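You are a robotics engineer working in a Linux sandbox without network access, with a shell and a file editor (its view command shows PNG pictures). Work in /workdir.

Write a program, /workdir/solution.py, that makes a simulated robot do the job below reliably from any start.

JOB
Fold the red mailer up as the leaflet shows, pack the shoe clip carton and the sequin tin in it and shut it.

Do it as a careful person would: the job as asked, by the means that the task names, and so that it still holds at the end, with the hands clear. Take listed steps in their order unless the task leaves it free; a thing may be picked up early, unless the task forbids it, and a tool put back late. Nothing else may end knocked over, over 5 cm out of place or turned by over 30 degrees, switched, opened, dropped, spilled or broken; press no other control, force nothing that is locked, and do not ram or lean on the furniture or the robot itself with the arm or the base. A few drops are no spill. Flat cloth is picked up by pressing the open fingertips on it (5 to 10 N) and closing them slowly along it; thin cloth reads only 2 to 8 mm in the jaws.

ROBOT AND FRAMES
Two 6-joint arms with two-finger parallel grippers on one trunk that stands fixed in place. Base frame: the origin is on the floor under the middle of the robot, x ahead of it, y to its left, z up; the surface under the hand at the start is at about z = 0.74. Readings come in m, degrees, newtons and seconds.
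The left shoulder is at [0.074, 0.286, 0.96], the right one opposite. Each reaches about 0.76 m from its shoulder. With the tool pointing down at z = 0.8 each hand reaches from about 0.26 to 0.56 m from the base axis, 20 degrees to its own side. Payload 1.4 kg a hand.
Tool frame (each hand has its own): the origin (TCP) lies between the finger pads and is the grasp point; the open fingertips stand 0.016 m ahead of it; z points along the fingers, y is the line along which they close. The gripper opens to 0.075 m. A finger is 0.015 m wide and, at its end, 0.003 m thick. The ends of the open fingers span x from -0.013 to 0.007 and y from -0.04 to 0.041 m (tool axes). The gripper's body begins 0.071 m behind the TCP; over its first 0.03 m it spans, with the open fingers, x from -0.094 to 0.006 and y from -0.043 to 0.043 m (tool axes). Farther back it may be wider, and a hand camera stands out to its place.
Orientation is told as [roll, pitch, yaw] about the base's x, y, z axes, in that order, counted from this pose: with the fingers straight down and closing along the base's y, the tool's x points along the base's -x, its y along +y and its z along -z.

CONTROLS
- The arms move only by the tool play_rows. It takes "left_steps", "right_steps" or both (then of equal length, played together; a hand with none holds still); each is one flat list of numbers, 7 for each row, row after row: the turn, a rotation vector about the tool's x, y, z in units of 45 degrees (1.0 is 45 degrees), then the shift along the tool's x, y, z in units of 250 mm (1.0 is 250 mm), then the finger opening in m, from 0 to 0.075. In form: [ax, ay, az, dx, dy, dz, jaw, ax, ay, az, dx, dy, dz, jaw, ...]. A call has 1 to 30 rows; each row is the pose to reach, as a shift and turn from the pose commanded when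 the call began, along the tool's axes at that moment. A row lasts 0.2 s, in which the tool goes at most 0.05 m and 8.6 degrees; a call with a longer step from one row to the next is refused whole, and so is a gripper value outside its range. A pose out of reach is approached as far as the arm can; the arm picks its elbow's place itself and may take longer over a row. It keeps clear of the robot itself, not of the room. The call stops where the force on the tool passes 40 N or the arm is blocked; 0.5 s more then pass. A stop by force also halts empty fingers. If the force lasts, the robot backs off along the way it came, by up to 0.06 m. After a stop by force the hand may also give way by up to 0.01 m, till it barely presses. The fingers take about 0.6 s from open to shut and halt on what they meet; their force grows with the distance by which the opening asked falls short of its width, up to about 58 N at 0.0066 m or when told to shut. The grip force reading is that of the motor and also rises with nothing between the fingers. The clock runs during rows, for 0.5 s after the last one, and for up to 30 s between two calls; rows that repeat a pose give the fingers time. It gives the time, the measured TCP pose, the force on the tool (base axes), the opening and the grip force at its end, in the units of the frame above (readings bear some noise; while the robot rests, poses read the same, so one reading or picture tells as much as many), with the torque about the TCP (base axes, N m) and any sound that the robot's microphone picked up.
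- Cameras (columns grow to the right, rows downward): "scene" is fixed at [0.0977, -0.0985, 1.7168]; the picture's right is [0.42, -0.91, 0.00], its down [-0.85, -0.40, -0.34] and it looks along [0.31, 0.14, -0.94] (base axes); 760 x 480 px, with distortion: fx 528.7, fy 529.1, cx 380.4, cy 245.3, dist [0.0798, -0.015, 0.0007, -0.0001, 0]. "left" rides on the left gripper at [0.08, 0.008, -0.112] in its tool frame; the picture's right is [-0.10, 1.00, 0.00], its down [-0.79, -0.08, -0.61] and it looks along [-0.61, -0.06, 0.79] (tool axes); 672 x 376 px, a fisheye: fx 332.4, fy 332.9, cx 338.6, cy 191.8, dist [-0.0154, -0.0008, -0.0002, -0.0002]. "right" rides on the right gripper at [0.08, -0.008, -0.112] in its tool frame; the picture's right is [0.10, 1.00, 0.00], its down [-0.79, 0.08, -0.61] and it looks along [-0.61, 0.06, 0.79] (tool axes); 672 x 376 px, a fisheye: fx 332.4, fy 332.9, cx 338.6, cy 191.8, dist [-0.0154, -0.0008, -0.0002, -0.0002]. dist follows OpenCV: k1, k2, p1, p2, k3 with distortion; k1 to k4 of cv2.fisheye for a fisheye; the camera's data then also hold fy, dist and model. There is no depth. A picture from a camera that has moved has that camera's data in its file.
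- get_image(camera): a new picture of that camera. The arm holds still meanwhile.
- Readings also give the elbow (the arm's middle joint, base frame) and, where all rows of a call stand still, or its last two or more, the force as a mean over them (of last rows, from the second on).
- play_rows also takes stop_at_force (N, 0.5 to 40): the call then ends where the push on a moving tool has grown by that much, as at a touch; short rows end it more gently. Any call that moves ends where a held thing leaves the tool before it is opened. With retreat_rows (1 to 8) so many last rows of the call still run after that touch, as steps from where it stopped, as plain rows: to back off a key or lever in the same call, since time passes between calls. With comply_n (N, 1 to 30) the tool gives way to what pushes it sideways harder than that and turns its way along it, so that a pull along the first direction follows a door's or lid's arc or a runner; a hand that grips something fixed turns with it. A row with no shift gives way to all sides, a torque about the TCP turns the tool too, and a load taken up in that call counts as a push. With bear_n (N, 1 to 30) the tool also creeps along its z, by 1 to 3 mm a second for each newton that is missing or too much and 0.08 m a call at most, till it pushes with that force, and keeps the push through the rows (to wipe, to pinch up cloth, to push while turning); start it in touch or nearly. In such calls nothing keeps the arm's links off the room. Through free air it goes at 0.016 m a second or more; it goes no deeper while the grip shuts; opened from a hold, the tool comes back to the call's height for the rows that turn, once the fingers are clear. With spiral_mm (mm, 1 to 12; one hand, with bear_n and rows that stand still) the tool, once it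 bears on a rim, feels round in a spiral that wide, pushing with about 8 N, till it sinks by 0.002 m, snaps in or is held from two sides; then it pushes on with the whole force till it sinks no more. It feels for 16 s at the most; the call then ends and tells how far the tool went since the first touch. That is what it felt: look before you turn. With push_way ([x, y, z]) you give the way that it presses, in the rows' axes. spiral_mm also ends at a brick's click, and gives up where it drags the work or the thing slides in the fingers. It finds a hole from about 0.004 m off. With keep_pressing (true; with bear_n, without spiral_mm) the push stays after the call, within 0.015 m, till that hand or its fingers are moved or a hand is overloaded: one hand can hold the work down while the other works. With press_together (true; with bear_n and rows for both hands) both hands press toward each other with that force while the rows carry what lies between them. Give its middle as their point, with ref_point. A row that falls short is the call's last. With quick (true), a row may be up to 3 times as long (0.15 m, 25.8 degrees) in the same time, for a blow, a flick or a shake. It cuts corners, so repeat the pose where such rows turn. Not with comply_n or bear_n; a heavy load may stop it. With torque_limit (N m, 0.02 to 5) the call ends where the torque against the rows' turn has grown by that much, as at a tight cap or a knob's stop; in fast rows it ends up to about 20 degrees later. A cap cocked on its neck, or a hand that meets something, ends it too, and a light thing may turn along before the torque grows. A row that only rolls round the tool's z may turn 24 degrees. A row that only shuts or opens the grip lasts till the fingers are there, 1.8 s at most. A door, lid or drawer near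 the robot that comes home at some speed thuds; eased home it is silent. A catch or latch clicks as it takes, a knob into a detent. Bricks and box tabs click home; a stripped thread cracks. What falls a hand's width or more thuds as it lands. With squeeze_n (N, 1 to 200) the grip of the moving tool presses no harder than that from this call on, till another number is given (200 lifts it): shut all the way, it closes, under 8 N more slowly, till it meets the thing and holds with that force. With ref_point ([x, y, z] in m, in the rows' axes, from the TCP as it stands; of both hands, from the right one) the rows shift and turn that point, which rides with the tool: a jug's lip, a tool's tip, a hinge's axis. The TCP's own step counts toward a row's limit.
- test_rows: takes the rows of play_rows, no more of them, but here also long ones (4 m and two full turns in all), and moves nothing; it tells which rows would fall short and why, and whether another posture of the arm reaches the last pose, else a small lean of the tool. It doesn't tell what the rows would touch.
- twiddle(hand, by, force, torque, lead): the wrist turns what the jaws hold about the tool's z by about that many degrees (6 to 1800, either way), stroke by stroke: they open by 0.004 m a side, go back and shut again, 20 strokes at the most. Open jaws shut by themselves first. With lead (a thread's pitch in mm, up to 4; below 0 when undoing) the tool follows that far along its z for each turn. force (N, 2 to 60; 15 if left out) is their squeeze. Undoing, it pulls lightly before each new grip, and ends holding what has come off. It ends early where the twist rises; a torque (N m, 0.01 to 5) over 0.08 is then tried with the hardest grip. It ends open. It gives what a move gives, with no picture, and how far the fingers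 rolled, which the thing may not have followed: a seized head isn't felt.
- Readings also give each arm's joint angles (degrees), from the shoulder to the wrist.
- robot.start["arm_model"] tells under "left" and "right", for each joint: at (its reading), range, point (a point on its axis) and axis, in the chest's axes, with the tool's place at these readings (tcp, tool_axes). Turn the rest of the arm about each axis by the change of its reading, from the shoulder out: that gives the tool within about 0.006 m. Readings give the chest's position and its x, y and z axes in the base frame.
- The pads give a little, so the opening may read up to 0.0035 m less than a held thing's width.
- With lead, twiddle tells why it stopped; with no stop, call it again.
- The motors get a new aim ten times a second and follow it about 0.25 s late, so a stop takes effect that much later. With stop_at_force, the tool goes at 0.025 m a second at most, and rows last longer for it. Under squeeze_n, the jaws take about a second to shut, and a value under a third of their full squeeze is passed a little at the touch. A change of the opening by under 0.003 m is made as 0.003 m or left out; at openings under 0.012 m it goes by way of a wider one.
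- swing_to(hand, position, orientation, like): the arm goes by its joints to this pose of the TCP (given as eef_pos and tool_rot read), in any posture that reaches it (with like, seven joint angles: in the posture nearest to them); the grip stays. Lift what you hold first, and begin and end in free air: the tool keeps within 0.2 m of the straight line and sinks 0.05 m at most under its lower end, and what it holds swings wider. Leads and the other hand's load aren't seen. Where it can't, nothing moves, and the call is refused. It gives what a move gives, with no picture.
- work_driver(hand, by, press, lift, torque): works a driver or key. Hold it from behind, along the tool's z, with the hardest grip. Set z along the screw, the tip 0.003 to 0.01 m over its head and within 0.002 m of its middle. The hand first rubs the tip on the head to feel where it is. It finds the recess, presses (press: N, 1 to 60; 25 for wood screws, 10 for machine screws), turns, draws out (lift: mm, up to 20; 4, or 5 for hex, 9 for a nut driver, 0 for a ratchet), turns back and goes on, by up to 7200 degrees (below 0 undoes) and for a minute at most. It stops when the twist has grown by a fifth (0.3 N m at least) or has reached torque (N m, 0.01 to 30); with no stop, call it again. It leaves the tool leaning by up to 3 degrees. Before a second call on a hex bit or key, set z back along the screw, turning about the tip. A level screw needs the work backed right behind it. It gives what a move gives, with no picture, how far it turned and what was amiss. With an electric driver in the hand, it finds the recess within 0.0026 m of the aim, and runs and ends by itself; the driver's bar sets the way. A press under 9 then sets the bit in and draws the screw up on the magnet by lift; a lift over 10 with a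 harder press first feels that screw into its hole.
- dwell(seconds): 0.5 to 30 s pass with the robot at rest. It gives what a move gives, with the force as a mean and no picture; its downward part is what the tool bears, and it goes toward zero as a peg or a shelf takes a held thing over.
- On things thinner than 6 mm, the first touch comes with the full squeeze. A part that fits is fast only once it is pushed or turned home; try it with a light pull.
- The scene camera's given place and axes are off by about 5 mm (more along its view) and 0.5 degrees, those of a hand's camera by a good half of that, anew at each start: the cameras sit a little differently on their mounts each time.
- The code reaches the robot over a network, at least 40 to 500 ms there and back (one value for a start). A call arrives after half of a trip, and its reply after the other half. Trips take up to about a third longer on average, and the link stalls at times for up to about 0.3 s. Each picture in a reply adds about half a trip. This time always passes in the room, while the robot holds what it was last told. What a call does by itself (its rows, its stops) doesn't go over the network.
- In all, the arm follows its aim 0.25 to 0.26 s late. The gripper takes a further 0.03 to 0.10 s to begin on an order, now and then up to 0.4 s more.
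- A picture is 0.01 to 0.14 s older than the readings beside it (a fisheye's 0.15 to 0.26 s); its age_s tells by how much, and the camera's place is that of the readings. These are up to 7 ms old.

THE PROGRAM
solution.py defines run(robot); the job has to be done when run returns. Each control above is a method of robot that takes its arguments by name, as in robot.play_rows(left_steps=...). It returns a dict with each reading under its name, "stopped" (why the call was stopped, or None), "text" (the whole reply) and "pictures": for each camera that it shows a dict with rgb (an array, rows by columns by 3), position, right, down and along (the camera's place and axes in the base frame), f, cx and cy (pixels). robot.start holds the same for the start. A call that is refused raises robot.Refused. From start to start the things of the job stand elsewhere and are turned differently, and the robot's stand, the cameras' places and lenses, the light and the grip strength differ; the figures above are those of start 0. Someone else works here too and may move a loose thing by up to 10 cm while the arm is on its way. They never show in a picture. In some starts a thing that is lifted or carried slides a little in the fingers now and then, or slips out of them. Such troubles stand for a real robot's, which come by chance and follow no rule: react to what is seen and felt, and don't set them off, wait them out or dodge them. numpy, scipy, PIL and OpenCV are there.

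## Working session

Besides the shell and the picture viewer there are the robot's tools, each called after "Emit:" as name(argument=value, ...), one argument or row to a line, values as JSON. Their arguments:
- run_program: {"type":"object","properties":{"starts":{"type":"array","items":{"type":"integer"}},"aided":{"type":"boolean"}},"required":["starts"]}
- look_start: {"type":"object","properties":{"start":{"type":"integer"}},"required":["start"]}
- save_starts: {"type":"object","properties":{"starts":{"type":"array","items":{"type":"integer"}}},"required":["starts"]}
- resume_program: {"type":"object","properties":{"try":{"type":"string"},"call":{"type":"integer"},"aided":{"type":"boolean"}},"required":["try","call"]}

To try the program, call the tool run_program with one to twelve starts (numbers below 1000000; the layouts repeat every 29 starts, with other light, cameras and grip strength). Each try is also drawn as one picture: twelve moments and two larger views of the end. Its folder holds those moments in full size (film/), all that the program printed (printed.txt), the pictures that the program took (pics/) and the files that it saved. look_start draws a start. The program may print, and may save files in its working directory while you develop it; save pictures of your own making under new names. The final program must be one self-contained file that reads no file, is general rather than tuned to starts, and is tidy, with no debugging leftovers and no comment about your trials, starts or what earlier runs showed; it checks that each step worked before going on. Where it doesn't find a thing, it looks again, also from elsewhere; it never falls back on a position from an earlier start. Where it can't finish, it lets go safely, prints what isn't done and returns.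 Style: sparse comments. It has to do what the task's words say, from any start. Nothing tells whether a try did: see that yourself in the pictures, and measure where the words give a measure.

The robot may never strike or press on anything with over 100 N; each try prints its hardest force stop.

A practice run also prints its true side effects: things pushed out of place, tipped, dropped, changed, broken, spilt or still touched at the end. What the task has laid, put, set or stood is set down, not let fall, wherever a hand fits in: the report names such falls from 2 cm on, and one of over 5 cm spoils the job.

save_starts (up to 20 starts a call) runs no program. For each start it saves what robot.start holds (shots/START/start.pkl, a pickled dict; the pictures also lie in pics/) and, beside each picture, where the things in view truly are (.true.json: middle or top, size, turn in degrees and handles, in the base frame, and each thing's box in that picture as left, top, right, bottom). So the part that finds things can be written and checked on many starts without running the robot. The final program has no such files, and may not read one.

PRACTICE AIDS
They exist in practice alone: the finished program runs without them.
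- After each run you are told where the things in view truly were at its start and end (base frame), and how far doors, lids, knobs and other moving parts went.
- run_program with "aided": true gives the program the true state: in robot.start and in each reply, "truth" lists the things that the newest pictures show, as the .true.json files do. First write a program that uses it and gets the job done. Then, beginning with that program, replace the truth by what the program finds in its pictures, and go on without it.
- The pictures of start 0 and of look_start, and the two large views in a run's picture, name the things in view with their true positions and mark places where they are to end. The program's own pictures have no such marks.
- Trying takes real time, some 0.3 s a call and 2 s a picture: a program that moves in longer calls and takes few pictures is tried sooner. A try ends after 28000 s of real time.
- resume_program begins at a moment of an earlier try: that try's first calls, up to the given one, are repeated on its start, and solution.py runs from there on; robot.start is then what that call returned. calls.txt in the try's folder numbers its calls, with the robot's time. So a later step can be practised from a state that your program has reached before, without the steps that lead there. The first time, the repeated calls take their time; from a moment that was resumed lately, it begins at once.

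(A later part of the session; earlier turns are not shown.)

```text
truly, at the start (base frame, m): red mailer middle [0.479, -0.153, 0.741], turned -113.0 degrees; shoe clip carton middle [0.482, -0.505, 0.748], turned -138.0 degrees; red mailer inside top [0.483, -0.155, 0.743], turned -113.0 degrees; sequin tin middle [0.446, 0.175, 0.748], turned -97.0 degrees; red mailer right inner wall middle [0.408, -0.322, 0.741], turned to -0.0 degrees (shut 90.0, open 0.0); red mailer right wall top middle [0.421, -0.292, 0.741], turned to -0.0 degrees (shut 90.0, open 0.0); red mailer right outer wall middle [0.433, -0.262, 0.741], turned to -0.0 degrees (shut 90.0, open 0.0); red mailer right front ear middle [0.364, -0.221, 0.741], turned to -0.0 degrees (shut 90.0, open 0.0); red mailer right back ear middle [0.511, -0.283, 0.741], turned to 0.0 degrees (shut 90.0, open 0.0); red mailer front wall middle [0.405, -0.122, 0.741], turned to 0.0 degrees (shut 90.0, open 0.0); red mailer left front ear middle [0.447, -0.023, 0.741], turned to -0.0 degrees (shut 90.0, open 0.0); red mailer back wall middle [0.554, -0.185, 0.741], turned to -0.0 degrees (shut 90.0, open 0.0); red mailer right lid wing middle [0.589, -0.306, 0.741], turned to 0.0 degrees (shut 90.0, open 0.0); red mailer left outer wall middle [0.525, -0.044, 0.741], turned to -0.0 degrees (shut 90.0, open 0.0); red mailer lid middle [0.627, -0.215, 0.741], turned to -0.0 degrees (shut 90.0, open 0.0); red mailer left wall top middle [0.538, -0.014, 0.741], turned to -0.0 degrees (shut 90.0, open 0.0)
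truly, at the end (base frame, m): red mailer middle [0.407, 0.053, 0.791], turned -100.0 degrees; shoe clip carton middle [0.413, -0.429, 0.748], turned 40.0 degrees; red mailer inside top [0.409, 0.053, 0.788], turned -100.0 degrees; sequin tin middle [0.409, 0.384, 0.748], turned -67.0 degrees; red mailer left front ear middle [0.442, 0.134, 0.832], turned to 88.2 degrees (shut 90.0, open 0.0); red mailer left wall top middle [0.475, 0.169, 0.805], turned to 44.2 degrees (shut 90.0, open 0.0); red mailer left outer wall middle [0.448, 0.155, 0.797], turned to 49.8 degrees (shut 90.0, open 0.0); red mailer left inner wall middle [0.483, 0.14, 0.809], turned to 66.1 degrees (shut 90.0, open 0.0); red mailer right inner wall middle [0.376, -0.127, 0.792], turned to 0.3 degrees (shut 90.0, open 0.0); red mailer left back ear middle [0.465, 0.133, 0.764], turned to 80.4 degrees (shut 90.0, open 0.0); red mailer right wall top middle [0.381, -0.095, 0.791], turned to 0.5 degrees (shut 90.0, open 0.0); red mailer front wall middle [0.418, 0.051, 0.853], turned to 81.4 degrees (shut 90.0, open 0.0); red mailer right outer wall middle [0.386, -0.063, 0.791], turned to 1.1 degrees (shut 90.0, open 0.0); red mailer left lid wing middle [0.547, 0.128, 0.742], turned to 0.7 degrees (shut 90.0, open 0.0); red mailer right front ear middle [0.411, -0.034, 0.832], turned to 89.7 degrees (shut 90.0, open 0.0); red mailer back wall middle [0.451, 0.045, 0.742], turned to 73.0 degrees (shut 90.0, open 0.0)
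truly, parts that move: red mailer right inner wall turns from 90 (shut) to 0 (open) degrees: -0 at the start, -0.1 to 0.3 on the way, 0.3 at the end; red mailer right wall top turns from 90 (shut) to 0 (open) degrees: -0 at the start, -0 to 0.5 on the way, 0.5 at the end; red mailer right outer wall turns from 90 (shut) to 0 (open) degrees: -0 at the start, -0.1 to 1.4 on the way, 1.1 at the end; red mailer right front ear turns from 90 (shut) to 0 (open) degrees: -0 at the start, -23.6 to 158.9 on the way, 89.7 at the end; red mailer right back ear turns from 90 (shut) to 0 (open) degrees: 0 at the start, -1.1 to 143.2 on the way, 80.6 at the end; red mailer front wall turns from 90 (shut) to 0 (open) degrees: 0 at the start, 0 to 144.8 on the way, 81.4 at the end; red mailer left front ear turns from 90 (shut) to 0 (open) degrees: -0 at the start, -20.3 to 158.2 on the way, 88.2 at the end; red mailer back wall turns from 90 (shut) to 0 (open) degrees: -0 at the start, -0.1 to 141.6 on the way, 73 at the end
Done: laying the blank out.
Done: raising the front and back walls.
Done: turning the ears in.
Backing off: the mailer cannot be made out.
Stopped: the mailer cannot be made out. Not done: folding the side walls; packing the carton and the tin; bending the wings and the tuck flap; shutting the lid.

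start 129: the program ran to its end; ended at 1312 s after 696 calls; force stops 0; side effects: none; picture: runs/104_start129/film.png
truly, at the start (base frame, m): red mailer middle [0.474, -0.022, 0.741], turned -81.0 degrees; shoe clip carton middle [0.516, -0.354, 0.748], turned -148.0 degrees; red mailer inside top [0.478, -0.021, 0.743], turned -81.0 degrees; sequin tin middle [0.497, 0.255, 0.748], turned -104.0 degrees; red mailer right front ear middle [0.413, -0.141, 0.741], turned to -0.0 degrees (shut 90.0, open 0.0); red mailer front wall middle [0.395, -0.035, 0.741], turned to 0.0 degrees (shut 90.0, open 0.0); red mailer right outer wall middle [0.494, -0.138, 0.741], turned to -0.0 degrees (shut 90.0, open 0.0); red mailer right wall top middle [0.499, -0.171, 0.741], turned to -0.0 degrees (shut 90.0, open 0.0); red mailer right inner wall middle [0.504, -0.202, 0.741], turned to -0.0 degrees (shut 90.0, open 0.0); red mailer left front ear middle [0.378, 0.071, 0.741], turned to -0.0 degrees (shut 90.0, open 0.0); red mailer right back ear middle [0.57, -0.115, 0.741], turned to 0.0 degrees (shut 90.0, open 0.0); red mailer left outer wall middle [0.455, 0.094, 0.741], turned to -0.0 degrees (shut 90.0, open 0.0); red mailer back wall middle [0.554, -0.009, 0.741], turned to -0.0 degrees (shut 90.0, open 0.0); red mailer left wall top middle [0.45, 0.127, 0.741], turned to -0.0 degrees (shut 90.0, open 0.0); red mailer left inner wall middle [0.444, 0.158, 0.741], turned to -0.0 degrees (shut 90.0, open 0.0); red mailer left back ear middle [0.535, 0.097, 0.741], turned to 0.0 degrees (shut 90.0, open 0.0)
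truly, at the end (base frame, m): red mailer left wall top middle [0.382, 0.075, 0.801], turned to 87.9 degrees (shut 90.0, open 0.0); red mailer right wall top middle [0.45, -0.081, 0.801], turned to 90.4 degrees (shut 90.0, open 0.0); red mailer left outer wall middle [0.381, 0.078, 0.771], turned to 89.5 degrees (shut 90.0, open 0.0); red mailer left inner wall middle [0.384, 0.072, 0.772], turned to 91.4 degrees (shut 90.0, open 0.0); red mailer right outer wall middle [0.452, -0.084, 0.771], turned to 89.5 degrees (shut 90.0, open 0.0); red mailer right inner wall middle [0.449, -0.077, 0.772], turned to 88.9 degrees (shut 90.0, open 0.0); red mailer front wall middle [0.369, -0.024, 0.771], turned to 89.2 degrees (shut 90.0, open 0.0); red mailer tuck flap middle [0.372, -0.022, 0.77], turned to 88.0 degrees (shut 90.0, open 0.0); red mailer back wall middle [0.463, 0.018, 0.771], turned to 91.2 degrees (shut 90.0, open 0.0); red mailer lid middle [0.417, -0.003, 0.798], turned to 91.5 degrees (shut 90.0, open 0.0); napkin middle [0.691, 0.511, 0.756], its own corners [[0.827, 0.509, 0.741], [0.727, 0.469, 0.742], [0.601, 0.572, 0.741], [0.707, 0.633, 0.741]], 31% lying open
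truly, parts that move: red mailer right front ear turns from 90 (shut) to 0 (open) degrees: -0 at the start, -23.6 to 157.4 on the way, 89.4 at the end; red mailer front wall turns from 90 (shut) to 0 (open) degrees: 0 at the start, 0 to 144.6 on the way, 89.2 at the end; red mailer right outer wall turns from 90 (shut) to 0 (open) degrees: -0 at the start, -0.2 to 90.4 on the way, 89.5 at the end; red mailer right wall top turns from 90 (shut) to 0 (open) degrees: -0 at the start, -0.3 to 98.3 on the way, 90.4 at the end; red mailer right inner wall turns from 90 (shut) to 0 (open) degrees: -0 at the start, -0.1 to 110.5 on the way, 88.9 at the end; red mailer left front ear turns from 90 (shut) to 0 (open) degrees: -0 at the start, -19.7 to 158.2 on the way, 89.4 at the end; red mailer right back ear turns from 90 (shut) to 0 (open) degrees: 0 at the start, -1.1 to 142.3 on the way, 89.4 at the end; red mailer left outer wall turns from 90 (shut) to 0 (open) degrees: -0 at the start, -0.3 to 93.5 on the way, 89.5 at the end
Done: laying the blank out.
Done: raising the front and back walls.
Done: turning the ears in.
Done: folding the side walls.
Done: packing the carton and the tin.
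Done: bending the wings and the tuck flap.
Done: shutting the lid.
The mailer is folded, packed and shut.

start 130: the program ran to its end; ended at 829 s after 443 calls; force stops 1, the hardest at 40 N; side effects: none; picture: runs/104_start130/film.png
truly, at the start (base frame, m): red mailer middle [0.327, -0.02, 0.741], turned -113.0 degrees; shoe clip carton middle [0.359, -0.271, 0.748], turned -92.0 degrees; red mailer inside top [0.33, -0.022, 0.743], turned -113.0 degrees; sequin tin middle [0.401, 0.364, 0.748], turned -82.0 degrees; red mailer left front ear middle [0.296, 0.11, 0.741], turned to -0.0 degrees (shut 90.0, open 0.0); red mailer left wall top middle [0.386, 0.118, 0.741], turned to -0.0 degrees (shut 90.0, open 0.0); red mailer left inner wall middle [0.399, 0.148, 0.741], turned to -0.0 degrees (shut 90.0, open 0.0); red mailer left outer wall middle [0.373, 0.088, 0.741], turned to -0.0 degrees (shut 90.0, open 0.0); red mailer right outer wall middle [0.28, -0.129, 0.741], turned to -0.0 degrees (shut 90.0, open 0.0); red mailer right wall top middle [0.267, -0.159, 0.741], turned to -0.0 degrees (shut 90.0, open 0.0); red mailer right inner wall middle [0.255, -0.188, 0.741], turned to -0.0 degrees (shut 90.0, open 0.0); red mailer right back ear middle [0.357, -0.15, 0.741], turned to 0.0 degrees (shut 90.0, open 0.0); red mailer front wall middle [0.252, 0.012, 0.741], turned to 0.0 degrees (shut 90.0, open 0.0); red mailer right front ear middle [0.211, -0.088, 0.741], turned to -0.0 degrees (shut 90.0, open 0.0); red mailer left back ear middle [0.442, 0.047, 0.741], turned to 0.0 degrees (shut 90.0, open 0.0); red mailer right lid wing middle [0.435, -0.174, 0.741], turned to 0.0 degrees (shut 90.0, open 0.0)
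truly, at the end (base frame, m): red mailer middle [0.326, 0.026, 0.792], turned -97.0 degrees; shoe clip carton middle [0.409, -0.387, 0.748], turned -142.0 degrees; red mailer inside top [0.328, 0.026, 0.788], turned -97.0 degrees; sequin tin middle [0.401, 0.364, 0.748], turned -82.0 degrees; red mailer left wall top middle [0.388, 0.145, 0.803], turned to 41.0 degrees (shut 90.0, open 0.0); red mailer left outer wall middle [0.361, 0.13, 0.797], turned to 51.4 degrees (shut 90.0, open 0.0); red mailer right inner wall middle [0.309, -0.156, 0.793], turned to 0.8 degrees (shut 90.0, open 0.0); red mailer left front ear middle [0.359, 0.109, 0.832], turned to 86.8 degrees (shut 90.0, open 0.0); red mailer left inner wall middle [0.397, 0.116, 0.805], turned to 69.4 degrees (shut 90.0, open 0.0); red mailer right wall top middle [0.311, -0.124, 0.792], turned to 0.9 degrees (shut 90.0, open 0.0); red mailer right outer wall middle [0.313, -0.091, 0.792], turned to 1.5 degrees (shut 90.0, open 0.0); red mailer left lid wing middle [0.457, 0.106, 0.754], turned to 35.3 degrees (shut 90.0, open 0.0); red mailer right front ear middle [0.339, -0.061, 0.832], turned to 89.6 degrees (shut 90.0, open 0.0); red mailer right back ear middle [0.355, -0.067, 0.764], turned to 78.0 degrees (shut 90.0, open 0.0); red mailer right lid wing middle [0.435, -0.085, 0.742], turned to 0.1 degrees (shut 90.0, open 0.0); red mailer front wall middle [0.341, 0.025, 0.854], turned to 79.6 degrees (shut 90.0, open 0.0)
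truly, parts that move: red mailer left front ear turns from 90 (shut) to 0 (open) degrees: -0 at the start, -19.8 to 160.3 on the way, 86.8 at the end; red mailer left wall top turns from 90 (shut) to 0 (open) degrees: -0 at the start, -0 to 72.7 on the way, 41 at the end; red mailer left inner wall turns from 90 (shut) to 0 (open) degrees: -0 at the start, -0 to 117.4 on the way, 69.4 at the end; red mailer left outer wall turns from 90 (shut) to 0 (open) degrees: -0 at the start, -0.3 to 93.6 on the way, 51.4 at the end; red mailer right outer wall turns from 90 (shut) to 0 (open) degrees: -0 at the start, -0 to 1.5 on the way, 1.5 at the end; red mailer right wall top turns from 90 (shut) to 0 (open) degrees: -0 at the start, -0 to 0.9 on the way, 0.9 at the end; red mailer right inner wall turns from 90 (shut) to 0 (open) degrees: -0 at the start, -0.1 to 0.8 on the way, 0.8 at the end; red mailer right back ear turns from 90 (shut) to 0 (open) degrees: 0 at the start, -1.1 to 140.2 on the way, 78 at the end
Done: laying the blank out.
Backing off: a move was cut short.
Done: raising the front and back walls.
Done: turning the ears in.
Backing off: the mailer cannot be made out.
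Stopped: the mailer cannot be made out. Not done: folding the side walls; packing the carton and the tin; bending the wings and the tuck flap; shutting the lid.

start 131: the program ran to its end; ended at 797 s after 421 calls; force stops 0; side effects: none; picture: runs/104_start131/film.png
truly, at the start (base frame, m): red mailer middle [0.344, 0.013, 0.741], turned -61.0 degrees; shoe clip carton middle [0.451, -0.297, 0.748], turned 67.0 degrees; red mailer inside top [0.347, 0.015, 0.743], turned -61.0 degrees; sequin tin middle [0.421, 0.323, 0.748], turned -93.0 degrees; red mailer left outer wall middle [0.286, 0.116, 0.741], turned to -0.0 degrees (shut 90.0, open 0.0); red mailer left wall top middle [0.27, 0.145, 0.741], turned to -0.0 degrees (shut 90.0, open 0.0); red mailer left back ear middle [0.36, 0.146, 0.741], turned to 0.0 degrees (shut 90.0, open 0.0); red mailer left inner wall middle [0.254, 0.173, 0.741], turned to -0.0 degrees (shut 90.0, open 0.0); red mailer left front ear middle [0.222, 0.068, 0.741], turned to -0.0 degrees (shut 90.0, open 0.0); red mailer back wall middle [0.415, 0.053, 0.741], turned to -0.0 degrees (shut 90.0, open 0.0); red mailer left lid wing middle [0.435, 0.178, 0.741], turned to 0.0 degrees (shut 90.0, open 0.0); red mailer front wall middle [0.274, -0.026, 0.741], turned to 0.0 degrees (shut 90.0, open 0.0); red mailer lid middle [0.484, 0.092, 0.741], turned to -0.0 degrees (shut 90.0, open 0.0); red mailer right back ear middle [0.466, -0.041, 0.741], turned to 0.0 degrees (shut 90.0, open 0.0); red mailer right outer wall middle [0.402, -0.089, 0.741], turned to -0.0 degrees (shut 90.0, open 0.0); red mailer right front ear middle [0.328, -0.119, 0.741], turned to -0.0 degrees (shut 90.0, open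 0.0)
truly, at the end (base frame, m): red mailer middle [0.293, 0.185, 0.791], turned -122.0 degrees; shoe clip carton middle [0.408, -0.382, 0.748], turned 40.0 degrees; red mailer inside top [0.295, 0.184, 0.788], turned -122.0 degrees; sequin tin middle [0.407, 0.389, 0.748], turned -64.0 degrees; red mailer left front ear middle [0.355, 0.248, 0.833], turned to 86.4 degrees (shut 90.0, open 0.0); red mailer left wall top middle [0.399, 0.268, 0.805], turned to 22.2 degrees (shut 90.0, open 0.0); red mailer left inner wall middle [0.405, 0.239, 0.811], turned to 68.9 degrees (shut 90.0, open 0.0); red mailer left outer wall middle [0.368, 0.265, 0.798], turned to 51.2 degrees (shut 90.0, open 0.0); red mailer left back ear middle [0.376, 0.239, 0.764], turned to 78.7 degrees (shut 90.0, open 0.0); red mailer front wall middle [0.302, 0.179, 0.854], turned to 79.3 degrees (shut 90.0, open 0.0); red mailer left lid wing middle [0.45, 0.204, 0.742], turned to 1.6 degrees (shut 90.0, open 0.0); red mailer back wall middle [0.331, 0.162, 0.742], turned to 73.1 degrees (shut 90.0, open 0.0); red mailer lid middle [0.398, 0.12, 0.742], turned to 0.5 degrees (shut 90.0, open 0.0); red mailer right front ear middle [0.266, 0.102, 0.833], turned to 90.0 degrees (shut 90.0, open 0.0); red mailer right back ear middle [0.283, 0.088, 0.764], turned to 81.3 degrees (shut 90.0, open 0.0); red mailer tuck flap middle [0.462, 0.081, 0.742], turned to -0.3 degrees (shut 90.0, open 0.0)
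truly, parts that move: red mailer left outer wall turns from 90 (shut) to 0 (open) degrees: -0 at the start, -0.3 to 93.6 on the way, 51.2 at the end; red mailer left wall top turns from 90 (shut) to 0 (open) degrees: -0 at the start, -0 to 74.6 on the way, 22.2 at the end; red mailer left back ear turns from 90 (shut) to 0 (open) degrees: 0 at the start, -16.8 to 140.5 on the way, 78.7 at the end; red mailer left inner wall turns from 90 (shut) to 0 (open) degrees: -0 at the start, -0 to 116.8 on the way, 68.9 at the end; red mailer left front ear turns from 90 (shut) to 0 (open) degrees: -0 at the start, -19.6 to 154.3 on the way, 86.4 at the end; red mailer back wall turns from 90 (shut) to 0 (open) degrees: -0 at the start, -0.1 to 140.5 on the way, 73.1 at the end; red mailer left lid wing turns from 90 (shut) to 0 (open) degrees: 0 at the start, -9.1 to 38.5 on the way, 1.6 at the end; red mailer front wall turns from 90 (shut) to 0 (open) degrees: 0 at the start, 0 to 144.3 on the way, 79.3 at the end
Done: laying the blank out.
Done: raising the front and back walls.
Done: turning the ears in.
Backing off: a move was cut short.
Stopped: the mailer cannot be made out. Not done: folding the side walls; packing the carton and the tin; bending the wings and the tuck flap; shutting the lid.

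start 132: the program ran to its end; ended at 1327 s after 672 calls; force stops 0; side effects: none; picture: runs/104_start132/film.png
truly, at the start (base frame, m): red mailer middle [0.361, 0.073, 0.741], turned -59.0 degrees; shoe clip carton middle [0.433, -0.33, 0.748], turned 158.0 degrees; red mailer inside top [0.364, 0.075, 0.743], turned -59.0 degrees; sequin tin middle [0.464, 0.335, 0.748], turned -70.0 degrees; red mailer left inner wall middle [0.267, 0.23, 0.741], turned to -0.0 degrees (shut 90.0, open 0.0); laundry tub middle [0.67, -0.592, 0.785], turned 0.0 degrees; blue t-shirt middle [0.679, -0.595, 0.776], its own corners (two of the hem, then the upper outer ends) [[0.675, -0.516, 0.745], [0.683, -0.588, 0.745], [0.581, -0.644, 0.745], [0.756, -0.54, 0.745]], the middle of its top edge [0.656, -0.679, 0.749], 20% lying open; napkin middle [0.641, 0.611, 0.756], its own corners [[0.777, 0.609, 0.741], [0.677, 0.569, 0.742], [0.551, 0.672, 0.741], [0.657, 0.733, 0.741]], 31% lying open; red mailer left lid wing middle [0.448, 0.24, 0.741], turned to 0.0 degrees (shut 90.0, open 0.0); red mailer left wall top middle [0.283, 0.203, 0.741], turned to -0.0 degrees (shut 90.0, open 0.0); red mailer left back ear middle [0.374, 0.206, 0.741], turned to 0.0 degrees (shut 90.0, open 0.0); red mailer left outer wall middle [0.3, 0.175, 0.741], turned to -0.0 degrees (shut 90.0, open 0.0)
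truly, at the end (base frame, m): red mailer middle [0.416, 0.005, 0.741], turned -66.0 degrees; red mailer left wall top middle [0.381, 0.083, 0.801], turned to 87.8 degrees (shut 90.0, open 0.0); red mailer right wall top middle [0.451, -0.072, 0.801], turned to 89.7 degrees (shut 90.0, open 0.0); red mailer left outer wall middle [0.38, 0.086, 0.771], turned to 89.5 degrees (shut 90.0, open 0.0); red mailer left inner wall middle [0.383, 0.08, 0.772], turned to 91.5 degrees (shut 90.0, open 0.0); red mailer right outer wall middle [0.452, -0.075, 0.771], turned to 89.5 degrees (shut 90.0, open 0.0); red mailer right inner wall middle [0.449, -0.069, 0.772], turned to 89.6 degrees (shut 90.0, open 0.0); red mailer front wall middle [0.369, -0.016, 0.771], turned to 89.2 degrees (shut 90.0, open 0.0); red mailer tuck flap middle [0.372, -0.015, 0.77], turned to 88.0 degrees (shut 90.0, open 0.0); red mailer back wall middle [0.463, 0.026, 0.771], turned to 91.2 degrees (shut 90.0, open 0.0); red mailer lid middle [0.416, 0.006, 0.798], turned to 91.5 degrees (shut 90.0, open 0.0); napkin middle [0.641, 0.611, 0.756], its own corners [[0.777, 0.609, 0.741], [0.677, 0.569, 0.742], [0.551, 0.672, 0.741], [0.657, 0.733, 0.741]], 31% lying open; laundry tub middle [0.67, -0.592, 0.785], turned 0.0 degrees; blue t-shirt middle [0.679, -0.595, 0.776], its own corners (two of the hem, then the upper outer ends) [[0.675, -0.516, 0.745], [0.683, -0.588, 0.745], [0.581, -0.644, 0.745], [0.756, -0.54, 0.745]], the middle of its top edge [0.656, -0.679, 0.749], 20% lying open
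truly, parts that move: red mailer left inner wall turns from 90 (shut) to 0 (open) degrees: -0 at the start, -0 to 111.7 on the way, 91.5 at the end; red mailer left lid wing turns from 90 (shut) to 0 (open) degrees: 0 at the start, -10.1 to 172 on the way, 103.1 at the end; red mailer left wall top turns from 90 (shut) to 0 (open) degrees: -0 at the start, -0 to 90.2 on the way, 87.8 at the end; red mailer left back ear turns from 90 (shut) to 0 (open) degrees: 0 at the start, -18 to 139.1 on the way, 89.4 at the end; red mailer left outer wall turns from 90 (shut) to 0 (open) degrees: -0 at the start, -0.3 to 92.6 on the way, 89.5 at the end; red mailer left front ear turns from 90 (shut) to 0 (open) degrees: -0 at the start, -20 to 154.3 on the way, 89.4 at the end; red mailer back wall turns from 90 (shut) to 0 (open) degrees: -0 at the start, -0.1 to 140.9 on the way, 91.2 at the end; red mailer right front ear turns from 90 (shut) to 0 (open) degrees: -0 at the start, -24.1 to 157 on the way, 89.4 at the end
Done: laying the blank out.
Done: raising the front and back walls.
Done: turning the ears in.
Done: folding the side walls.
Done: packing the carton and the tin.
Done: bending the wings and the tuck flap.
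Done: shutting the lid.
The mailer is folded, packed and shut.

start 133: the program ran to its end; ended at 1351 s after 705 calls; force stops 1, the hardest at 40 N; side effects: none; picture: runs/104_start133/film.png
truly, at the start (base frame, m): red mailer middle [0.435, -0.045, 0.741], turned -84.0 degrees; shoe clip carton middle [0.482, -0.359, 0.748], turned 161.0 degrees; red mailer inside top [0.439, -0.045, 0.743], turned -84.0 degrees; sequin tin middle [0.458, 0.247, 0.748], turned -83.0 degrees; red mailer left inner wall middle [0.417, 0.137, 0.741], turned to -0.0 degrees (shut 90.0, open 0.0); red mailer left wall top middle [0.42, 0.105, 0.741], turned to -0.0 degrees (shut 90.0, open 0.0); red mailer right inner wall middle [0.452, -0.227, 0.741], turned to -0.0 degrees (shut 90.0, open 0.0); red mailer right front ear middle [0.366, -0.16, 0.741], turned to -0.0 degrees (shut 90.0, open 0.0); red mailer right wall top middle [0.449, -0.195, 0.741], turned to -0.0 degrees (shut 90.0, open 0.0); red mailer left front ear middle [0.345, 0.054, 0.741], turned to -0.0 degrees (shut 90.0, open 0.0)
truly, at the end (base frame, m): red mailer middle [0.418, 0.005, 0.741], turned -66.0 degrees; red mailer left wall top middle [0.383, 0.082, 0.801], turned to 90.3 degrees (shut 90.0, open 0.0); red mailer left outer wall middle [0.382, 0.085, 0.771], turned to 89.5 degrees (shut 90.0, open 0.0); red mailer right wall top middle [0.453, -0.073, 0.801], turned to 87.2 degrees (shut 90.0, open 0.0); red mailer left inner wall middle [0.385, 0.079, 0.772], turned to 89.1 degrees (shut 90.0, open 0.0); red mailer right outer wall middle [0.454, -0.076, 0.771], turned to 89.5 degrees (shut 90.0, open 0.0); red mailer right inner wall middle [0.451,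 -0.07, 0.772], turned to 92.1 degrees (shut 90.0, open 0.0); red mailer front wall middle [0.371, -0.017, 0.771], turned to 89.2 degrees (shut 90.0, open 0.0); red mailer tuck flap middle [0.373, -0.015, 0.77], turned to 88.1 degrees (shut 90.0, open 0.0); red mailer back wall middle [0.465, 0.025, 0.771], turned to 91.2 degrees (shut 90.0, open 0.0); red mailer lid middle [0.418, 0.005, 0.798], turned to 91.5 degrees (shut 90.0, open 0.0); napkin middle [0.691, 0.511, 0.756], its own corners [[0.827, 0.509, 0.741], [0.727, 0.469, 0.742], [0.601, 0.572, 0.741], [0.707, 0.633, 0.741]], 31% lying open
truly, parts that move: red mailer left inner wall turns from 90 (shut) to 0 (open) degrees: -0 at the start, -0 to 112 on the way, 89.1 at the end; red mailer left wall top turns from 90 (shut) to 0 (open) degrees: -0 at the start, -0 to 95 on the way, 90.3 at the end; red mailer right inner wall turns from 90 (shut) to 0 (open) degrees: -0 at the start, -0 to 110.5 on the way, 92.1 at the end; red mailer right front ear turns from 90 (shut) to 0 (open) degrees: -0 at the start, -22.8 to 153.8 on the way, 89.4 at the end; red mailer right wall top turns from 90 (shut) to 0 (open) degrees: -0 at the start, -0 to 98.2 on the way, 87.2 at the end; red mailer left front ear turns from 90 (shut) to 0 (open) degrees: -0 at the start, -19.8 to 163.9 on the way, 89.4 at the end; red mailer right outer wall turns from 90 (shut) to 0 (open) degrees: -0 at the start, -0.2 to 90.4 on the way, 89.5 at the end; red mailer front wall turns from 90 (shut) to 0 (open) degrees: 0 at the start, 0 to 144.6 on the way, 89.2 at the end
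Done: laying the blank out.
Backing off: a move was cut short.
Done: raising the front and back walls.
Done: turning the ears in.
Done: folding the side walls.
Done: packing the carton and the tin.
Done: bending the wings and the tuck flap.
Done: shutting the lid.
The mailer is folded, packed and shut.

start 134: the program ran to its end; ended at 1493 s after 715 calls; force stops 0; side effects: none; picture: runs/104_start134/film.png
truly, at the start (base frame, m): red mailer middle [0.391, 0.064, 0.741], turned -84.0 degrees; shoe clip carton middle [0.46, -0.33, 0.748], turned 160.0 degrees; red mailer inside top [0.395, 0.064, 0.743], turned -84.0 degrees; sequin tin middle [0.469, 0.316, 0.748], turned -79.0 degrees; red mailer left front ear middle [0.3, 0.162, 0.741], turned to -0.0 degrees (shut 90.0, open 0.0); red mailer left outer wall middle [0.378, 0.181, 0.741], turned to -0.0 degrees (shut 90.0, open 0.0); red mailer front wall middle [0.31, 0.055, 0.741], turned to 0.0 degrees (shut 90.0, open 0.0); red mailer left wall top middle [0.375, 0.214, 0.741], turned to -0.0 degrees (shut 90.0, open 0.0); red mailer left inner wall middle [0.372, 0.246, 0.741], turned to -0.0 degrees (shut 90.0, open 0.0); red mailer left back ear middle [0.459, 0.179, 0.741], turned to 0.0 degrees (shut 90.0, open 0.0); red mailer right front ear middle [0.323, -0.051, 0.741], turned to -0.0 degrees (shut 90.0, open 0.0); red mailer right inner wall middle [0.41, -0.118, 0.741], turned to -0.0 degrees (shut 90.0, open 0.0); red mailer back wall middle [0.471, 0.072, 0.741], turned to -0.0 degrees (shut 90.0, open 0.0); red mailer right wall top middle [0.406, -0.086, 0.741], turned to -0.0 degrees (shut 90.0, open 0.0); red mailer right outer wall middle [0.403, -0.054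, 0.741], turned to -0.0 degrees (shut 90.0, open 0.0); red mailer left lid wing middle [0.54, 0.178, 0.741], turned to 0.0 degrees (shut 90.0, open 0.0)
truly, at the end (base frame, m): red mailer middle [0.404, 0.003, 0.741], turned -65.0 degrees; red mailer left wall top middle [0.368, 0.08, 0.801], turned to 89.4 degrees (shut 90.0, open 0.0); red mailer right wall top middle [0.44, -0.074, 0.801], turned to 89.1 degrees (shut 90.0, open 0.0); red mailer left outer wall middle [0.366, 0.083, 0.771], turned to 89.5 degrees (shut 90.0, open 0.0); red mailer left inner wall middle [0.369, 0.077, 0.772], turned to 89.9 degrees (shut 90.0, open 0.0); red mailer right outer wall middle [0.442, -0.077, 0.771], turned to 89.5 degrees (shut 90.0, open 0.0); red mailer right inner wall middle [0.439, -0.071, 0.772], turned to 90.2 degrees (shut 90.0, open 0.0); red mailer front wall middle [0.357, -0.019, 0.771], turned to 89.2 degrees (shut 90.0, open 0.0); red mailer tuck flap middle [0.36, -0.018, 0.77], turned to 88.1 degrees (shut 90.0, open 0.0); red mailer back wall middle [0.45, 0.024, 0.771], turned to 91.2 degrees (shut 90.0, open 0.0); red mailer lid middle [0.404, 0.003, 0.798], turned to 91.5 degrees (shut 90.0, open 0.0); napkin middle [0.641, 0.611, 0.756], its own corners [[0.777, 0.609, 0.741], [0.677, 0.569, 0.742], [0.551, 0.672, 0.741], [0.657, 0.733, 0.741]], 31% lying open; laundry tub middle [0.67, -0.592, 0.785], turned 0.0 degrees; blue t-shirt middle [0.679, -0.595, 0.776], its own corners (two of the hem, then the upper outer ends) [[0.675, -0.516, 0.745], [0.683, -0.588, 0.745], [0.581, -0.644, 0.745], [0.756, -0.54, 0.745]], the middle of its top edge [0.656, -0.679, 0.749], 20% lying open
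truly, parts that move: red mailer left front ear turns from 90 (shut) to 0 (open) degrees: -0 at the start, -20.2 to 154.3 on the way, 89.4 at the end; red mailer left outer wall turns from 90 (shut) to 0 (open) degrees: -0 at the start, -0.3 to 92.6 on the way, 89.5 at the end; red mailer front wall turns from 90 (shut) to 0 (open) degrees: 0 at the start, 0 to 144.6 on the way, 89.2 at the end; red mailer left wall top turns from 90 (shut) to 0 (open) degrees: -0 at the start, -0 to 92.1 on the way, 89.4 at the end; red mailer left inner wall turns from 90 (shut) to 0 (open) degrees: -0 at the start, -0 to 111.3 on the way, 89.9 at the end; red mailer left back ear turns from 90 (shut) to 0 (open) degrees: 0 at the start, -17.8 to 141.9 on the way, 89.4 at the end; red mailer right front ear turns from 90 (shut) to 0 (open) degrees: -0 at the start, -22.7 to 155.8 on the way, 89.4 at the end; red mailer right inner wall turns from 90 (shut) to 0 (open) degrees: -0 at the start, -0 to 100.6 on the way, 90.2 at the end
Done: laying the blank out.
Done: raising the front and back walls.
Done: turning the ears in.
Done: folding the side walls.
Done: packing the carton and the tin.
Done: bending the wings and the tuck flap.
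Done: shutting the lid.
The mailer is folded, packed and shut.

start 135: the program ran to its end; ended at 1618 s after 730 calls; force stops 0; side effects: none; picture: runs/104_start135/film.png
truly, at the start (base frame, m): red mailer middle [0.432, -0.007, 0.741], turned -106.0 degrees; shoe clip carton middle [0.393, -0.347, 0.748], turned 107.0 degrees; red mailer inside top [0.436, -0.008, 0.743], turned -106.0 degrees; sequin tin middle [0.396, 0.259, 0.748], turned -75.0 degrees; red mailer right inner wall middle [0.381, -0.182, 0.741], turned to -0.0 degrees (shut 90.0, open 0.0); red mailer right wall top middle [0.39, -0.152, 0.741], turned to -0.0 degrees (shut 90.0, open 0.0); red mailer right outer wall middle [0.399, -0.12, 0.741], turned to -0.0 degrees (shut 90.0, open 0.0); red mailer right front ear middle [0.326, -0.088, 0.741], turned to -0.0 degrees (shut 90.0, open 0.0); red mailer right back ear middle [0.479, -0.132, 0.741], turned to 0.0 degrees (shut 90.0, open 0.0); red mailer front wall middle [0.354, 0.016, 0.741], turned to 0.0 degrees (shut 90.0, open 0.0); red mailer right lid wing middle [0.559, -0.146, 0.741], turned to 0.0 degrees (shut 90.0, open 0.0); red mailer back wall middle [0.51, -0.029, 0.741], turned to -0.0 degrees (shut 90.0, open 0.0); red mailer lid middle [0.586, -0.051, 0.741], turned to -0.0 degrees (shut 90.0, open 0.0); red mailer left front ear middle [0.385, 0.119, 0.741], turned to -0.0 degrees (shut 90.0, open 0.0); red mailer left outer wall middle [0.465, 0.107, 0.741], turned to -0.0 degrees (shut 90.0, open 0.0); red mailer left back ear middle [0.538, 0.075, 0.741], turned to 0.0 degrees (shut 90.0, open 0.0)
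truly, at the end (base frame, m): red mailer middle [0.411, 0.002, 0.741], turned -65.0 degrees; red mailer left wall top middle [0.376, 0.079, 0.801], turned to 83.9 degrees (shut 90.0, open 0.0); red mailer right wall top middle [0.447, -0.076, 0.801], turned to 89.4 degrees (shut 90.0, open 0.0); red mailer left outer wall middle [0.375, 0.082, 0.771], turned to 89.6 degrees (shut 90.0, open 0.0); red mailer left inner wall middle [0.378, 0.076, 0.773], turned to 95.4 degrees (shut 90.0, open 0.0); red mailer right outer wall middle [0.448, -0.079, 0.771], turned to 89.5 degrees (shut 90.0, open 0.0); red mailer right inner wall middle [0.445, -0.072, 0.772], turned to 89.9 degrees (shut 90.0, open 0.0); red mailer front wall middle [0.364, -0.02, 0.771], turned to 89.2 degrees (shut 90.0, open 0.0); red mailer tuck flap middle [0.367, -0.019, 0.77], turned to 88.1 degrees (shut 90.0, open 0.0); red mailer back wall middle [0.458, 0.023, 0.771], turned to 91.2 degrees (shut 90.0, open 0.0); red mailer lid middle [0.412, 0.002, 0.798], turned to 91.5 degrees (shut 90.0, open 0.0); napkin middle [0.641, 0.561, 0.756], its own corners [[0.777, 0.559, 0.741], [0.677, 0.519, 0.742], [0.551, 0.622, 0.741], [0.657, 0.683, 0.741]], 31% lying open
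truly, parts that move: red mailer right inner wall turns from 90 (shut) to 0 (open) degrees: -0 at the start, -0 to 109.2 on the way, 89.9 at the end; red mailer right wall top turns from 90 (shut) to 0 (open) degrees: -0 at the start, -0 to 98.1 on the way, 89.4 at the end; red mailer right outer wall turns from 90 (shut) to 0 (open) degrees: -0 at the start, -0.2 to 90.5 on the way, 89.5 at the end; red mailer right front ear turns from 90 (shut) to 0 (open) degrees: -0 at the start, -23.6 to 157.1 on the way, 89.4 at the end; red mailer right back ear turns from 90 (shut) to 0 (open) degrees: 0 at the start, -1.4 to 142.5 on the way, 89.4 at the end; red mailer front wall turns from 90 (shut) to 0 (open) degrees: 0 at the start, 0 to 144.6 on the way, 89.2 at the end; red mailer right lid wing turns from 90 (shut) to 0 (open) degrees: 0 at the start, 0 to 172 on the way, 103.1 at the end; red mailer back wall turns from 90 (shut) to 0 (open) degrees: -0 at the start, -0.1 to 137.2 on the way, 91.2 at the end
Done: laying the blank out.
Done: raising the front and back walls.
Done: turning the ears in.
Done: folding the side walls.
Done: packing the carton and the tin.
Backing off: the card does not follow the left hand.
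Done: bending the wings and the tuck flap.
Done: shutting the lid.
The mailer is folded, packed and shut.

start 136: the program ran to its end; ended at 1411 s after 710 calls; force stops 0; side effects: none; picture: runs/104_start136/film.png
truly, at the start (base frame, m): red mailer middle [0.417, 0.018, 0.741], turned -116.0 degrees; shoe clip carton middle [0.514, -0.321, 0.748], turned -44.0 degrees; red mailer inside top [0.42, 0.016, 0.743], turned -116.0 degrees; sequin tin middle [0.516, 0.252, 0.748], turned -116.0 degrees; red mailer right inner wall middle [0.337, -0.147, 0.741], turned to -0.0 degrees (shut 90.0, open 0.0); red mailer right wall top middle [0.351, -0.118, 0.741], turned to -0.0 degrees (shut 90.0, open 0.0); red mailer right outer wall middle [0.365, -0.088, 0.741], turned to -0.0 degrees (shut 90.0, open 0.0); red mailer right front ear middle [0.298, -0.044, 0.741], turned to -0.0 degrees (shut 90.0, open 0.0); red mailer right back ear middle [0.442, -0.113, 0.741], turned to 0.0 degrees (shut 90.0, open 0.0); red mailer front wall middle [0.344, 0.053, 0.741], turned to 0.0 degrees (shut 90.0, open 0.0); red mailer right lid wing middle [0.519, -0.141, 0.741], turned to 0.0 degrees (shut 90.0, open 0.0); red mailer back wall middle [0.49, -0.017, 0.741], turned to -0.0 degrees (shut 90.0, open 0.0); red mailer lid middle [0.561, -0.052, 0.741], turned to -0.0 degrees (shut 90.0, open 0.0); red mailer left front ear middle [0.392, 0.149, 0.741], turned to -0.0 degrees (shut 90.0, open 0.0); red mailer left outer wall middle [0.468, 0.124, 0.741], turned to -0.0 degrees (shut 90.0, open 0.0); red mailer left back ear middle [0.535, 0.08, 0.741], turned to 0.0 degrees (shut 90.0, open 0.0)
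truly, at the end (base frame, m): red mailer middle [0.415, 0.001, 0.741], turned -65.0 degrees; red mailer left wall top middle [0.38, 0.078, 0.801], turned to 84.9 degrees (shut 90.0, open 0.0); red mailer right wall top middle [0.451, -0.077, 0.801], turned to 87.1 degrees (shut 90.0, open 0.0); red mailer left outer wall middle [0.378, 0.081, 0.771], turned to 89.5 degrees (shut 90.0, open 0.0); red mailer left inner wall middle [0.381, 0.075, 0.772], turned to 94.3 degrees (shut 90.0, open 0.0); red mailer right outer wall middle [0.453, -0.08, 0.771], turned to 89.5 degrees (shut 90.0, open 0.0); red mailer right inner wall middle [0.45, -0.073, 0.772], turned to 92.2 degrees (shut 90.0, open 0.0); red mailer front wall middle [0.368, -0.021, 0.771], turned to 89.2 degrees (shut 90.0, open 0.0); red mailer tuck flap middle [0.371, -0.02, 0.77], turned to 88.0 degrees (shut 90.0, open 0.0); red mailer back wall middle [0.462, 0.022, 0.771], turned to 91.2 degrees (shut 90.0, open 0.0); red mailer lid middle [0.416, 0.001, 0.798], turned to 91.5 degrees (shut 90.0, open 0.0); napkin middle [0.691, 0.561, 0.756], its own corners [[0.827, 0.559, 0.741], [0.727, 0.519, 0.742], [0.601, 0.622, 0.741], [0.707, 0.683, 0.741]], 31% lying open
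truly, parts that move: red mailer right inner wall turns from 90 (shut) to 0 (open) degrees: -0 at the start, -0.1 to 112.3 on the way, 92.2 at the end; red mailer right wall top turns from 90 (shut) to 0 (open) degrees: -0 at the start, -0 to 98.3 on the way, 87.1 at the end; red mailer right outer wall turns from 90 (shut) to 0 (open) degrees: -0 at the start, -0.2 to 90.4 on the way, 89.5 at the end; red mailer right front ear turns from 90 (shut) to 0 (open) degrees: -0 at the start, -22.8 to 155.3 on the way, 89.4 at the end; red mailer right back ear turns from 90 (shut) to 0 (open) degrees: 0 at the start, -1.1 to 139.5 on the way, 89.4 at the end; red mailer front wall turns from 90 (shut) to 0 (open) degrees: 0 at the start, 0 to 144.5 on the way, 89.2 at the end; red mailer right lid wing turns from 90 (shut) to 0 (open) degrees: 0 at the start, 0 to 172 on the way, 103.1 at the end; red mailer back wall turns from 90 (shut) to 0 (open) degrees: -0 at the start, -0.1 to 139.9 on the way, 91.2 at the end
Backing off: the carton is not between the fingers.
Done: laying the blank out.
Done: raising the front and back walls.
Done: turning the ears in.
Done: folding the side walls.
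Done: packing the carton and the tin.
Done: bending the wings and the tuck flap.
Done: shutting the lid.
The mailer is folded, packed and shut.
```

```bash
cd /workdir && ls runs/104_start128 runs/104_start128/film | head -40; ls runs/104_start128/pics | tail -30 | tr '\n' ' '; tail -48 runs/104_start128/calls.txt | cut -c1-260
```

```text
runs/104_start128:
calls.txt
film
film.png
pics
printed.txt
solution.py

runs/104_start128/film:
00_0s.png
01_44s.png
02_94s.png
03_138s.png
04_209s.png
05_304s.png
06_395s.png
07_469s.png
08_569s.png
09_687s.png
10_797s.png
11_847s.png
399_left.json 399_left.png 400_right.json 400_right.png 401_scene.json 401_scene.png 434_left.json 434_left.png 435_right.json 435_right.png 436_scene.json 436_scene.png 439_left.json 439_left.png 440_right.json 440_right.png 441_scene.json 441_scene.png 446_left.json 446_left.png 447_right.json 447_right.png 448_scene.json 448_scene.png 451_left.json 451_left.png 452_right.json 452_right.png 453_scene.json 453_scene.png 366 748.2 s play_rows
367 749.5 s play_rows
368 751.3 s play_rows
369 752.9 s play_rows
370 754.7 s play_rows
371 756.6 s play_rows
372 759.2 s play_rows
373 760.7 s play_rows
374 762.3 s play_rows
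375 764.2 s play_rows
376 766.0 s play_rows
377 767.9 s play_rows
378 770.5 s play_rows
379 775.1 s play_rows
380 777.0 s play_rows
381 778.5 s play_rows
382 780.0 s play_rows
383 781.5 s play_rows
384 783.1 s play_rows
385 784.7 s play_rows
386 786.8 s play_rows
387 790.4 s play_rows
388 795.1 s play_rows
389 796.5 s play_rows
390 796.7 s get_image
391 797.1 s get_image
392 797.4 s get_image
393 805.2 s play_rows
394 807.8 s play_rows
395 808.0 s get_image
396 808.3 s get_image
397 808.6 s get_image
398 815.8 s swing_to
399 816.7 s swing_to
400 819.3 s play_rows
401 821.8 s play_rows
402 822.1 s get_image
403 822.4 s get_image
404 822.7 s get_image
405 830.0 s play_rows
406 832.6 s play_rows
407 832.9 s get_image
408 833.2 s get_image
409 833.6 s get_image
410 840.4 s swing_to
411 841.4 s swing_to
412 843.9 s play_rows
413 846.5 s play_rows
```

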